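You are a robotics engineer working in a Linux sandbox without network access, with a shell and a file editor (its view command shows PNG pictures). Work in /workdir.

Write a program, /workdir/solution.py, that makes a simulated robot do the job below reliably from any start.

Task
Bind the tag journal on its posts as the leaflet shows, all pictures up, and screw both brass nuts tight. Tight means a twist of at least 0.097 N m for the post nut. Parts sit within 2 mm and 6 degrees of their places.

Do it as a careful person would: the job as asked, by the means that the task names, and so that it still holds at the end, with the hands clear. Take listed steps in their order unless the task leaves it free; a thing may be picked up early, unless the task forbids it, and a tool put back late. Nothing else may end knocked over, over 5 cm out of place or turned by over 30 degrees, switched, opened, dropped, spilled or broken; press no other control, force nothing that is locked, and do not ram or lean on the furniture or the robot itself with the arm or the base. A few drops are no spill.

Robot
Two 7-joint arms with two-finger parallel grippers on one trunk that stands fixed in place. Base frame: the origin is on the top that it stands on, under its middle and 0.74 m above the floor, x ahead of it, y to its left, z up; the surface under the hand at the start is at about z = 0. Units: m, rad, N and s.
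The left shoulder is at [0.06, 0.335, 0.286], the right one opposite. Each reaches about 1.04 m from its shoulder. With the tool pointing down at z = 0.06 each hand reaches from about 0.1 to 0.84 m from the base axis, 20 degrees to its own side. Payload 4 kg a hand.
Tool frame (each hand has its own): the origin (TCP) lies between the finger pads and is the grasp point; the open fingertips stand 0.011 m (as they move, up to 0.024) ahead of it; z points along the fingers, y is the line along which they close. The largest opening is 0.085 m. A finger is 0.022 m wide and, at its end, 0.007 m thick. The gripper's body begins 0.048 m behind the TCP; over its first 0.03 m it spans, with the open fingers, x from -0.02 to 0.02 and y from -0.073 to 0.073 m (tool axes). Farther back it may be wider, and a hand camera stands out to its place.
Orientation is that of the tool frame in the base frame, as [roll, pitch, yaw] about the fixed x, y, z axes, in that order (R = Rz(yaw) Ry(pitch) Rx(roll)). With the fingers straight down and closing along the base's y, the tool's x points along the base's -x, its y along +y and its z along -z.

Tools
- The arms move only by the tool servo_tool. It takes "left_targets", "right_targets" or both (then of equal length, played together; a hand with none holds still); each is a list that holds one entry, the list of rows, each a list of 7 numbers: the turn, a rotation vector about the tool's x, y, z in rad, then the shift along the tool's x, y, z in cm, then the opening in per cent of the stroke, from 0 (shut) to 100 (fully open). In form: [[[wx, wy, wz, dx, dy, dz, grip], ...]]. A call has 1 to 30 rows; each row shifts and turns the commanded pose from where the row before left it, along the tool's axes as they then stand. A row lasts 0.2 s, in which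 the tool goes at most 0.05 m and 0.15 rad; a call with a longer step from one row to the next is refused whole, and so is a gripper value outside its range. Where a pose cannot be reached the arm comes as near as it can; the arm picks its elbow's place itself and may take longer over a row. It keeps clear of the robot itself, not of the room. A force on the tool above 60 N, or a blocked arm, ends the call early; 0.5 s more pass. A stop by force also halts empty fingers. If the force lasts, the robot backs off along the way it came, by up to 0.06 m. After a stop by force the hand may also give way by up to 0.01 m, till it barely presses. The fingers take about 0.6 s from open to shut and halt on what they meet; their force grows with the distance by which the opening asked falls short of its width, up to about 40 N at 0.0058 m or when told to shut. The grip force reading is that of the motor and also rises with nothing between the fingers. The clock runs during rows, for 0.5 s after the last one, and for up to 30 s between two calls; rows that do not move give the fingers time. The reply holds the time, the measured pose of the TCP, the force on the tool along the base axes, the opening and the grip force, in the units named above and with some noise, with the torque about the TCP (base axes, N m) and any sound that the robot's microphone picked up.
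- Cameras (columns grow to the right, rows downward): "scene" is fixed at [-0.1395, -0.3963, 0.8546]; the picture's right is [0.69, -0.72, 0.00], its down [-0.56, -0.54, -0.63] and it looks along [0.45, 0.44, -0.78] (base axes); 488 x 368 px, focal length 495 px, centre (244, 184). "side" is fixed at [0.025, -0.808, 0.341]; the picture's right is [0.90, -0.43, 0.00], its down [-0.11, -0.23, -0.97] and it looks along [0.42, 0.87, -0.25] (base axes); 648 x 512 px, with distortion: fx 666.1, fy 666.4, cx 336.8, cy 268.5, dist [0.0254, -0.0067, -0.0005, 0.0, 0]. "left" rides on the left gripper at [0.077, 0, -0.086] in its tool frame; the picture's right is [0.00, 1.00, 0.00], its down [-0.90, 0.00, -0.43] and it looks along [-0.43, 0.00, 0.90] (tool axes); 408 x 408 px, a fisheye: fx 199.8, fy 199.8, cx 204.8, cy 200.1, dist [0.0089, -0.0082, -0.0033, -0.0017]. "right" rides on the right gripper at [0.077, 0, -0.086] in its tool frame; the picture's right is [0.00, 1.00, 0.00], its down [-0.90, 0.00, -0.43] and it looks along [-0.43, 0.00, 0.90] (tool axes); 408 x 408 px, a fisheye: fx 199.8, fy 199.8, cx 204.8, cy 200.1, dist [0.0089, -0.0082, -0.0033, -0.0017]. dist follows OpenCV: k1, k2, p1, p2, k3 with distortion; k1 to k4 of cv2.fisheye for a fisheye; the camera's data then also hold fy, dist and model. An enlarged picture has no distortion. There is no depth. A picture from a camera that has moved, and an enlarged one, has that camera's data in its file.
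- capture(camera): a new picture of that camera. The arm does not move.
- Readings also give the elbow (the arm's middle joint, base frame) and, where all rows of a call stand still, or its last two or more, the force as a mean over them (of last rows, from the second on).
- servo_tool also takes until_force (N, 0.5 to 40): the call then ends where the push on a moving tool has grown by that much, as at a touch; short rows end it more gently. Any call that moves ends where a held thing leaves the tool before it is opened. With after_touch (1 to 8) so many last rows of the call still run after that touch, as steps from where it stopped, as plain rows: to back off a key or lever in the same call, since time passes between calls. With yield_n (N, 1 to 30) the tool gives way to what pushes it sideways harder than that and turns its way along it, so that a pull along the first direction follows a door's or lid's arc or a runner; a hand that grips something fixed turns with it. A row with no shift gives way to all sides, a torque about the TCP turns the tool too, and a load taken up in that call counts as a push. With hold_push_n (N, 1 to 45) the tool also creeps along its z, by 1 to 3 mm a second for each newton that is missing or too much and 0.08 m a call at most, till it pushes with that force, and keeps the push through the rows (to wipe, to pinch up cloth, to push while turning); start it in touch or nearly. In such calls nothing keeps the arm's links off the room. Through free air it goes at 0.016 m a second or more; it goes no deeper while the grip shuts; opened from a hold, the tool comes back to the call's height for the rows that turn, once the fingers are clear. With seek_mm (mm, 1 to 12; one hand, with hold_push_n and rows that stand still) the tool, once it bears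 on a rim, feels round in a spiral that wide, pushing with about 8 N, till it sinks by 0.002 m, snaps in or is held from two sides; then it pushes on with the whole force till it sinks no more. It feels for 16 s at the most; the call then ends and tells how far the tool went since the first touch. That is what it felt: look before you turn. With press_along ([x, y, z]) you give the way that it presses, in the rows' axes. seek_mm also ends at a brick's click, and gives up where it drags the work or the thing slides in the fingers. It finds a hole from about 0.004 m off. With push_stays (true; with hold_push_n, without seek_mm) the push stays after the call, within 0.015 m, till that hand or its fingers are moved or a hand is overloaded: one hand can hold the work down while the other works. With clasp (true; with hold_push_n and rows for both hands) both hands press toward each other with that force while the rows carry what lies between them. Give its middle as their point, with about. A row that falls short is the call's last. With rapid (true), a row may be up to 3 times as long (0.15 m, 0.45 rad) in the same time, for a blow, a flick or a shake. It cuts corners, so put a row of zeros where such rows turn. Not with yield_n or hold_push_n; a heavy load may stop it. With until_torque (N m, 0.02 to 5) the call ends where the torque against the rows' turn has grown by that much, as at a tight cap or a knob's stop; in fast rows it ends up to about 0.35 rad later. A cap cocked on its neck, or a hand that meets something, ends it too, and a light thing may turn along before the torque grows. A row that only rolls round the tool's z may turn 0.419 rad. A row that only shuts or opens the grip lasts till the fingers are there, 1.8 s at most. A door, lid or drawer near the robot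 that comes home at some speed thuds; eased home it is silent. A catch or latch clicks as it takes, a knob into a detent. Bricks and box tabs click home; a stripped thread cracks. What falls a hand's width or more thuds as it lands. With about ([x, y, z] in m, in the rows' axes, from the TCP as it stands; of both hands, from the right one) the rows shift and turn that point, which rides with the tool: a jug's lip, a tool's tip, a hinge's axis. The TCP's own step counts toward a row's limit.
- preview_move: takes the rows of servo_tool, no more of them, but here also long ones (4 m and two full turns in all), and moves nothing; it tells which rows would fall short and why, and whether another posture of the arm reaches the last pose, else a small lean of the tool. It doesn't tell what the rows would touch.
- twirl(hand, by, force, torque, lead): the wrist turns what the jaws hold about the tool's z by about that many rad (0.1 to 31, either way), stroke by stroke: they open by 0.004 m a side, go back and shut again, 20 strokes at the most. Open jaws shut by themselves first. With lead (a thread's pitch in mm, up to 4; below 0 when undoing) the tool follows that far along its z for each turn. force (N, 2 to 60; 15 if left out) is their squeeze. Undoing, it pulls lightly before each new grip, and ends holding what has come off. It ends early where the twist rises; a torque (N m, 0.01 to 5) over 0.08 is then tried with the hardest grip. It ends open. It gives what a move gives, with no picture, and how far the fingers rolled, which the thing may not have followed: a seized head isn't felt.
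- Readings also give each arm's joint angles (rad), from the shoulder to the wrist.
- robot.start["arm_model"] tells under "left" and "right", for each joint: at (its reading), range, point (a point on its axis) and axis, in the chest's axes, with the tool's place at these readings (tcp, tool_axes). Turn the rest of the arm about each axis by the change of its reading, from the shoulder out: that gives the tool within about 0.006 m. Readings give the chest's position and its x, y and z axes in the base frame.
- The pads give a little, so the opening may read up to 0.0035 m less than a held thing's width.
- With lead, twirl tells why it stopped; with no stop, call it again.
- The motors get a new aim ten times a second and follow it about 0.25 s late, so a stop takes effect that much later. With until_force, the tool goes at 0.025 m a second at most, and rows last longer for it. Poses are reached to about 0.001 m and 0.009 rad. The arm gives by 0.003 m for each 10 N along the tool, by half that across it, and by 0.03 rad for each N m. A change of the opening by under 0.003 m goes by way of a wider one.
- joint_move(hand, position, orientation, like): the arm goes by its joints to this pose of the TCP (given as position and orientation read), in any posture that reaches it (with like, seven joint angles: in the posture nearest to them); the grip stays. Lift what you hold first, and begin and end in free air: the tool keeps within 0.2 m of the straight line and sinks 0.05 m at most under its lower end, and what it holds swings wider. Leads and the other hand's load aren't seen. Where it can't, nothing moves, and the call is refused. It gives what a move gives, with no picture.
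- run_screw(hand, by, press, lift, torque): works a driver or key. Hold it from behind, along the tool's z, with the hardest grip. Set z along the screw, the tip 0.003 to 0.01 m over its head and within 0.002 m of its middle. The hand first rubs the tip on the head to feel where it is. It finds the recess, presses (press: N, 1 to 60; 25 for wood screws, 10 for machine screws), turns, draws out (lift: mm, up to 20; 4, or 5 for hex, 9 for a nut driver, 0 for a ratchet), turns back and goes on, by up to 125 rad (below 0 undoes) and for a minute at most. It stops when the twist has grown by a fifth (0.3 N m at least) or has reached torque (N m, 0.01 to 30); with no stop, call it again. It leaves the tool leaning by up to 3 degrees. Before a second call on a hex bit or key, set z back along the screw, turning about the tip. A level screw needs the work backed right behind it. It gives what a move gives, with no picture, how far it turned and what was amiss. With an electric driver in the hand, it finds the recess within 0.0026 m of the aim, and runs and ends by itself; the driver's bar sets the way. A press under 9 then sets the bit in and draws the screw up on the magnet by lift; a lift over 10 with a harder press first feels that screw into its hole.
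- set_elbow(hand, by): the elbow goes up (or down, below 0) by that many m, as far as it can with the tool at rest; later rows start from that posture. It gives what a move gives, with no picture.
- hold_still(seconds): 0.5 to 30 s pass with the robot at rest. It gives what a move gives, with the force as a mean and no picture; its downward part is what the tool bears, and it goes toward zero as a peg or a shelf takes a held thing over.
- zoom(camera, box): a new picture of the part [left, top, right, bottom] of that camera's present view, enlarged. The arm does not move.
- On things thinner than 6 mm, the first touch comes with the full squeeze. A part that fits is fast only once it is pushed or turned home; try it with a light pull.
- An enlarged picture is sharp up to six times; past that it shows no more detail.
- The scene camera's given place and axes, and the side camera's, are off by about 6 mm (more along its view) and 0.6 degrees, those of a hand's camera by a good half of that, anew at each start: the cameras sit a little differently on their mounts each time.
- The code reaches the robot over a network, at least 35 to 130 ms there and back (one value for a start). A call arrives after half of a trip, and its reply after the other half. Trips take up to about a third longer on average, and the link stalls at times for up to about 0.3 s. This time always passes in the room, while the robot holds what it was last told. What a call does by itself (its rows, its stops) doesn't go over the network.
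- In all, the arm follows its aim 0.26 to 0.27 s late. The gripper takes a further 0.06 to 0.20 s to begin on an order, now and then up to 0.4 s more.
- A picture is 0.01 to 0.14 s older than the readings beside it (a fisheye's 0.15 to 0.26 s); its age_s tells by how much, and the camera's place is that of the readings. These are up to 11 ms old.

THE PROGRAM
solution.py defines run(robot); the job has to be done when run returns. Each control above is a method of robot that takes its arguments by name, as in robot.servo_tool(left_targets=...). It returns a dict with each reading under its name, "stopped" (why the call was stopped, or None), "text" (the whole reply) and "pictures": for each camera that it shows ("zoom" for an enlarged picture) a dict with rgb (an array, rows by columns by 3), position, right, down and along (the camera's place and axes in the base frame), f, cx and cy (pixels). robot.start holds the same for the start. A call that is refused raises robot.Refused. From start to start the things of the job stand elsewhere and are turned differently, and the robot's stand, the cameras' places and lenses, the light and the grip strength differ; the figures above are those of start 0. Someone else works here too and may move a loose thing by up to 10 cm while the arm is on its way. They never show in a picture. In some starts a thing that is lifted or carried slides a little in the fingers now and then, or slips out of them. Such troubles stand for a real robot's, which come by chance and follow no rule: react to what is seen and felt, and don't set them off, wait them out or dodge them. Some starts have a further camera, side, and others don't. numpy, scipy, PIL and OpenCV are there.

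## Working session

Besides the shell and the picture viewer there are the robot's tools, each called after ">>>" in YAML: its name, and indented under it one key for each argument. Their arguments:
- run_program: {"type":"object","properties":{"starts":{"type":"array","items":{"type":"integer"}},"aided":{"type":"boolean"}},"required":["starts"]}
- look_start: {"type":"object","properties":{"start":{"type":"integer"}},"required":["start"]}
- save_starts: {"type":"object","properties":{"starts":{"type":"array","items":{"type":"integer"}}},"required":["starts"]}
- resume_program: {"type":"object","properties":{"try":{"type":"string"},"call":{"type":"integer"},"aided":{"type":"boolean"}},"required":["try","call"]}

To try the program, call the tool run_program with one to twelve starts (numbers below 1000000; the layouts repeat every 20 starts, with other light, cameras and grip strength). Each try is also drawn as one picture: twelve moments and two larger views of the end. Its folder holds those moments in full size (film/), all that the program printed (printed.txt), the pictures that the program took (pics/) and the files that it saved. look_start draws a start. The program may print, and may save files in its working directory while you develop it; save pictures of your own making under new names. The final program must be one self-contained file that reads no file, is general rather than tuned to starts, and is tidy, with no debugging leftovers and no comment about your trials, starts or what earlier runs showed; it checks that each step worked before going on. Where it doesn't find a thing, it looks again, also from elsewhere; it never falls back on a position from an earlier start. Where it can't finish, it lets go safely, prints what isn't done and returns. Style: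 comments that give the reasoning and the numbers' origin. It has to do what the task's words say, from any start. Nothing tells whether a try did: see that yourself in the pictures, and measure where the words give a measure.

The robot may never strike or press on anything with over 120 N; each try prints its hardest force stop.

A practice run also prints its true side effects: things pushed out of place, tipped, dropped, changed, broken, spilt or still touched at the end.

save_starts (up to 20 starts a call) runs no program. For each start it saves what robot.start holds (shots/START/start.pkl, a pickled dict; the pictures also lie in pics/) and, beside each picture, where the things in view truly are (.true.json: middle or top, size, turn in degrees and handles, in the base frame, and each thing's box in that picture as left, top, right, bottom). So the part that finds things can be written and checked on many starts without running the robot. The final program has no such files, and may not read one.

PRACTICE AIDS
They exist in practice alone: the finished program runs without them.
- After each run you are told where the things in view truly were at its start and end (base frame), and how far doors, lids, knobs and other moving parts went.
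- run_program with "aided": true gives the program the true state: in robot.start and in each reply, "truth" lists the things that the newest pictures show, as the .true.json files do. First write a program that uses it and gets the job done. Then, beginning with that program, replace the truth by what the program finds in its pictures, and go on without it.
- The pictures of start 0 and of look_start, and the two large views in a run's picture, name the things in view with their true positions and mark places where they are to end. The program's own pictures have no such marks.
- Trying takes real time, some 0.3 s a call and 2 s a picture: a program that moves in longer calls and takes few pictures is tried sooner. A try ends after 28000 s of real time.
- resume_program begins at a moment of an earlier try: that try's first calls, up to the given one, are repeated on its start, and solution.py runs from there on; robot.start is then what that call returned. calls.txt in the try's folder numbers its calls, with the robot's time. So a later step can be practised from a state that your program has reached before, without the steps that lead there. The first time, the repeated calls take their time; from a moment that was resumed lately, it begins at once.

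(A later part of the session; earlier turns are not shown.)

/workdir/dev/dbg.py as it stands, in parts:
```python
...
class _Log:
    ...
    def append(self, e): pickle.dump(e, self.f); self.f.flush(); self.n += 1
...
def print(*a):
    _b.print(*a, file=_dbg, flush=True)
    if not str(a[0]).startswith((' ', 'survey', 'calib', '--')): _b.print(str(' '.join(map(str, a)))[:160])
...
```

View /workdir/dev/ends_040.png

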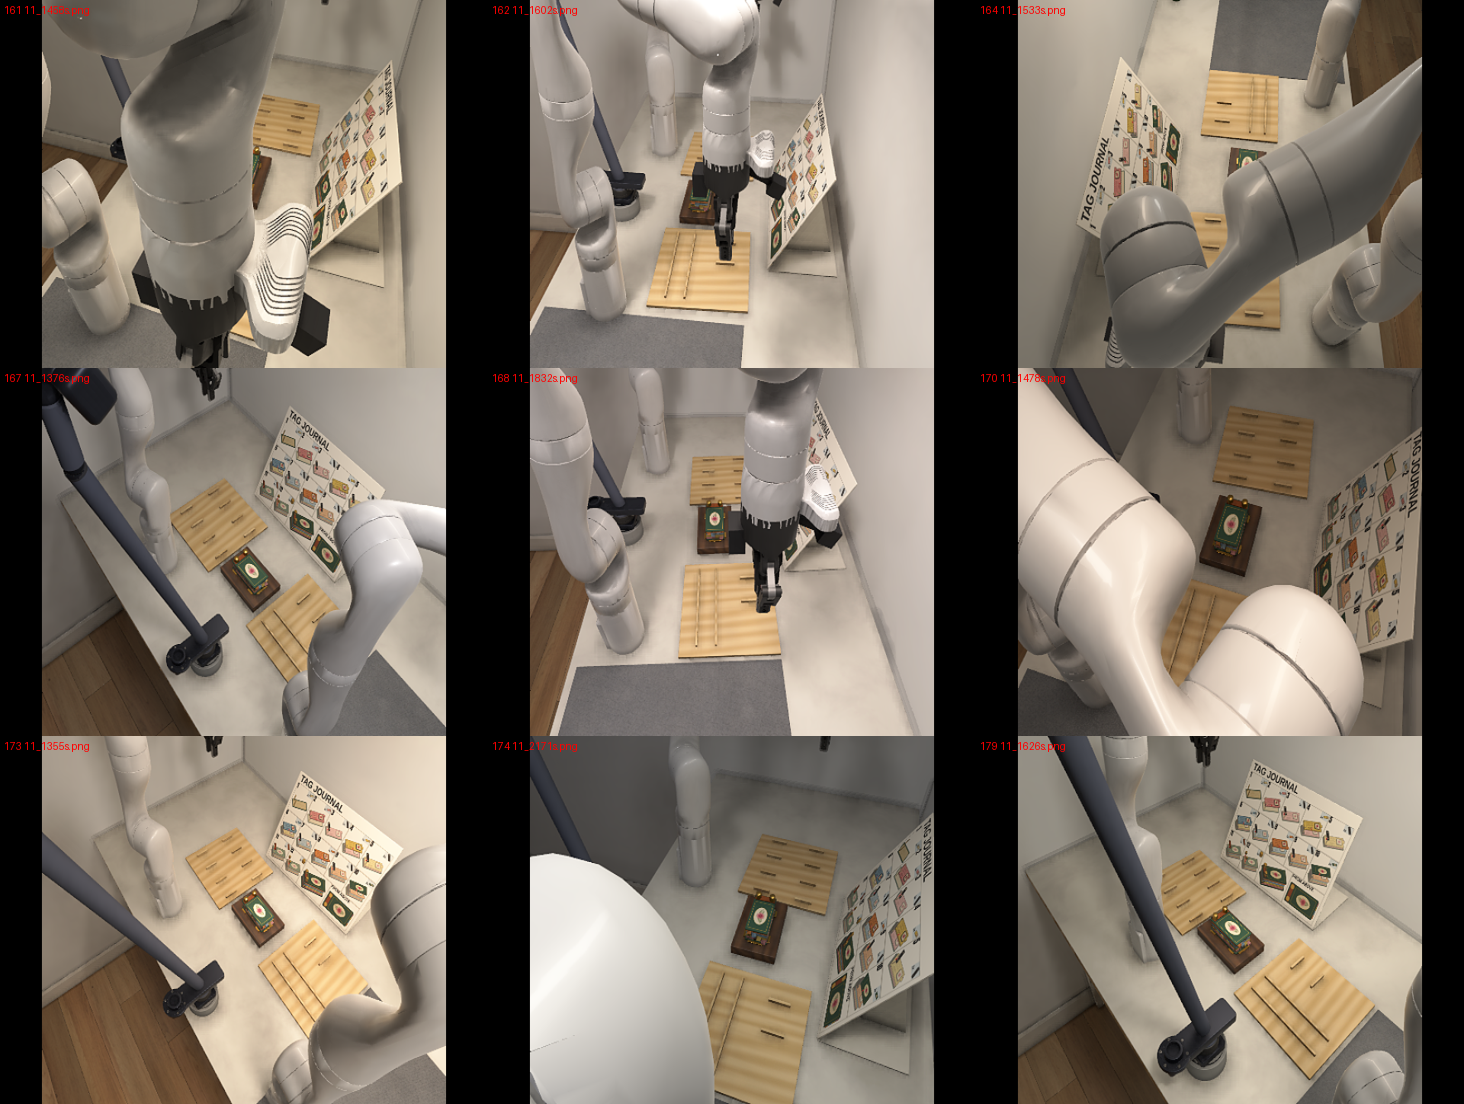

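```bash
cd /workdir; sed -n 490,530p runs/040_start177/calls.txt | tr '\n' ';'; echo
timeout 90 python3 - <<'E'
from PIL import Image, ImageDraw
import glob, os
def pics(s): return sorted(glob.glob(f'runs/040_start{s}/pics/*.png'), key=lambda p:int(os.path.basename(p).split('_')[0]))
# map: count picture-taking calls to find those near the twirls
calls=[l.split() for l in open('runs/040_start177/calls.txt')]
print(set(c[3] for c in calls))
P=pics(177)
print([os.path.basename(p) for p in P[:12]])
mt=[(os.path.basename(p)) for p in P if p.endswith('zoom.png')]
z=[int(c[0]) for c in calls if c[3]=='zoom']
print(len(mt),len(z))
sel=[(n,m) for n,m in zip(z,mt) if 488<=n<=545]
print(sel)
items=[(f'177 call {n}',f'runs/040_start177/pics/{m}') for n,m in sel][:12]
for s in (161,162,164): items.append((f'{s} last',pics(s)[-1]))
W=Image.new('RGB',(5*300,3*300))
for i,(t,p) in enumerate(items):
    im=Image.open(p).convert('RGB').resize((300,300)); ImageDraw.Draw(im).text((4,4),t,fill=(255,0,0)); W.paste(im,((i%5)*300,(i//5)*300))
W.save('dev/check_040.png')
E
```

```text
490 1166.1 s servo_tool;491 1166.1 s zoom;492 1168.5 s servo_tool;493 1168.8 s zoom;494 1169.0 s zoom;495 1171.3 s servo_tool;496 1173.1 s servo_tool;497 1206.8 s twirl;498 1213.4 s servo_tool;499 1214.2 s servo_tool;500 1214.3 s zoom;501 1216.7 s servo_tool;502 1216.8 s zoom;503 1217.0 s zoom;504 1220.0 s servo_tool;505 1221.8 s servo_tool;506 1255.9 s twirl;507 1262.5 s servo_tool;508 1263.3 s servo_tool;509 1263.4 s zoom;510 1265.8 s servo_tool;511 1265.9 s zoom;512 1266.1 s zoom;513 1268.7 s servo_tool;514 1270.5 s servo_tool;515 1306.4 s twirl;516 1310.8 s servo_tool;517 1310.9 s zoom;518 1313.4 s servo_tool;519 1313.5 s zoom;520 1313.8 s zoom;521 1315.2 s servo_tool;522 1322.2 s servo_tool;523 1322.3 s zoom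;524 1322.4 s zoom;525 1325.0 s servo_tool;526 1325.1 s zoom;527 1329.1 s servo_tool;528 1329.1 s zoom;529 1329.2 s zoom;530 1331.8 s servo_tool;
{'joint_move', 'twirl', 'servo_tool', 'zoom'}
['000_scene.png', '000_left.png', '000_right.png', '000_side.png', '014_zoom.png', '016_zoom.png', '019_zoom.png', '022_zoom.png', '025_zoom.png', '027_zoom.png', '030_zoom.png', '035_zoom.png']
271 271
[(491, '546_zoom.png'), (493, '548_zoom.png'), (494, '549_zoom.png'), (500, '555_zoom.png'), (502, '557_zoom.png'), (503, '558_zoom.png'), (509, '565_zoom.png'), (511, '567_zoom.png'), (512, '568_zoom.png'), (517, '574_zoom.png'), (519, '576_zoom.png'), (520, '577_zoom.png'), (523, '580_zoom.png'), (524, '581_zoom.png'), (526, '583_zoom.png'), (528, '585_zoom.png'), (529, '586_zoom.png'), (531, '588_zoom.png'), (535, '592_zoom.png'), (536, '593_zoom.png'), (538, '595_zoom.png'), (540, '597_zoom.png'), (541, '598_zoom.png'), (543, '600_zoom.png'), (545, '602_zoom.png')]
```

View /workdir/dev/check_040.png

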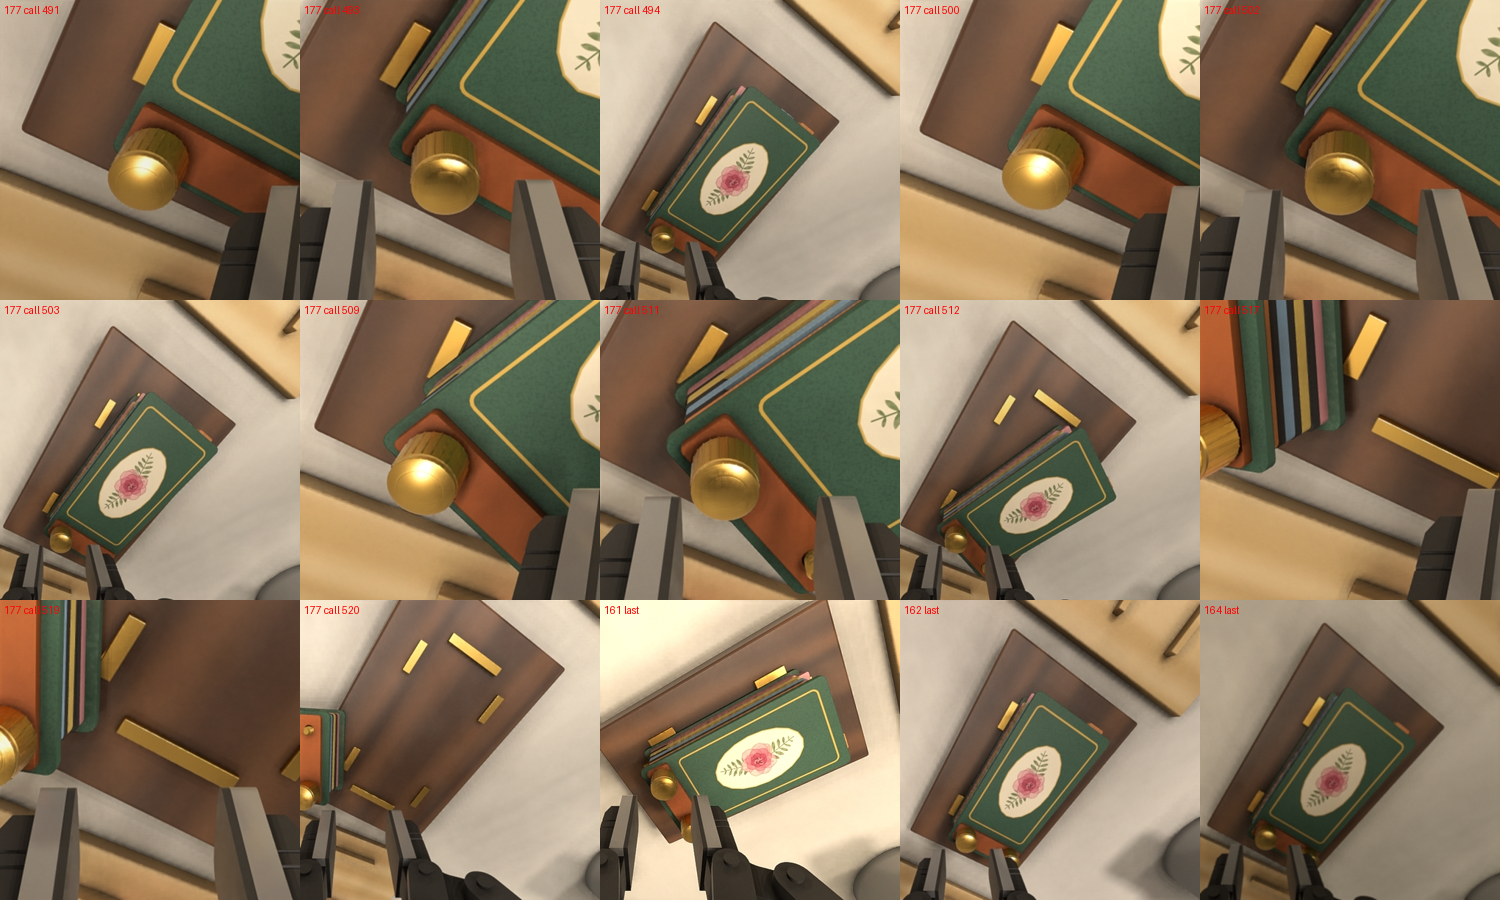

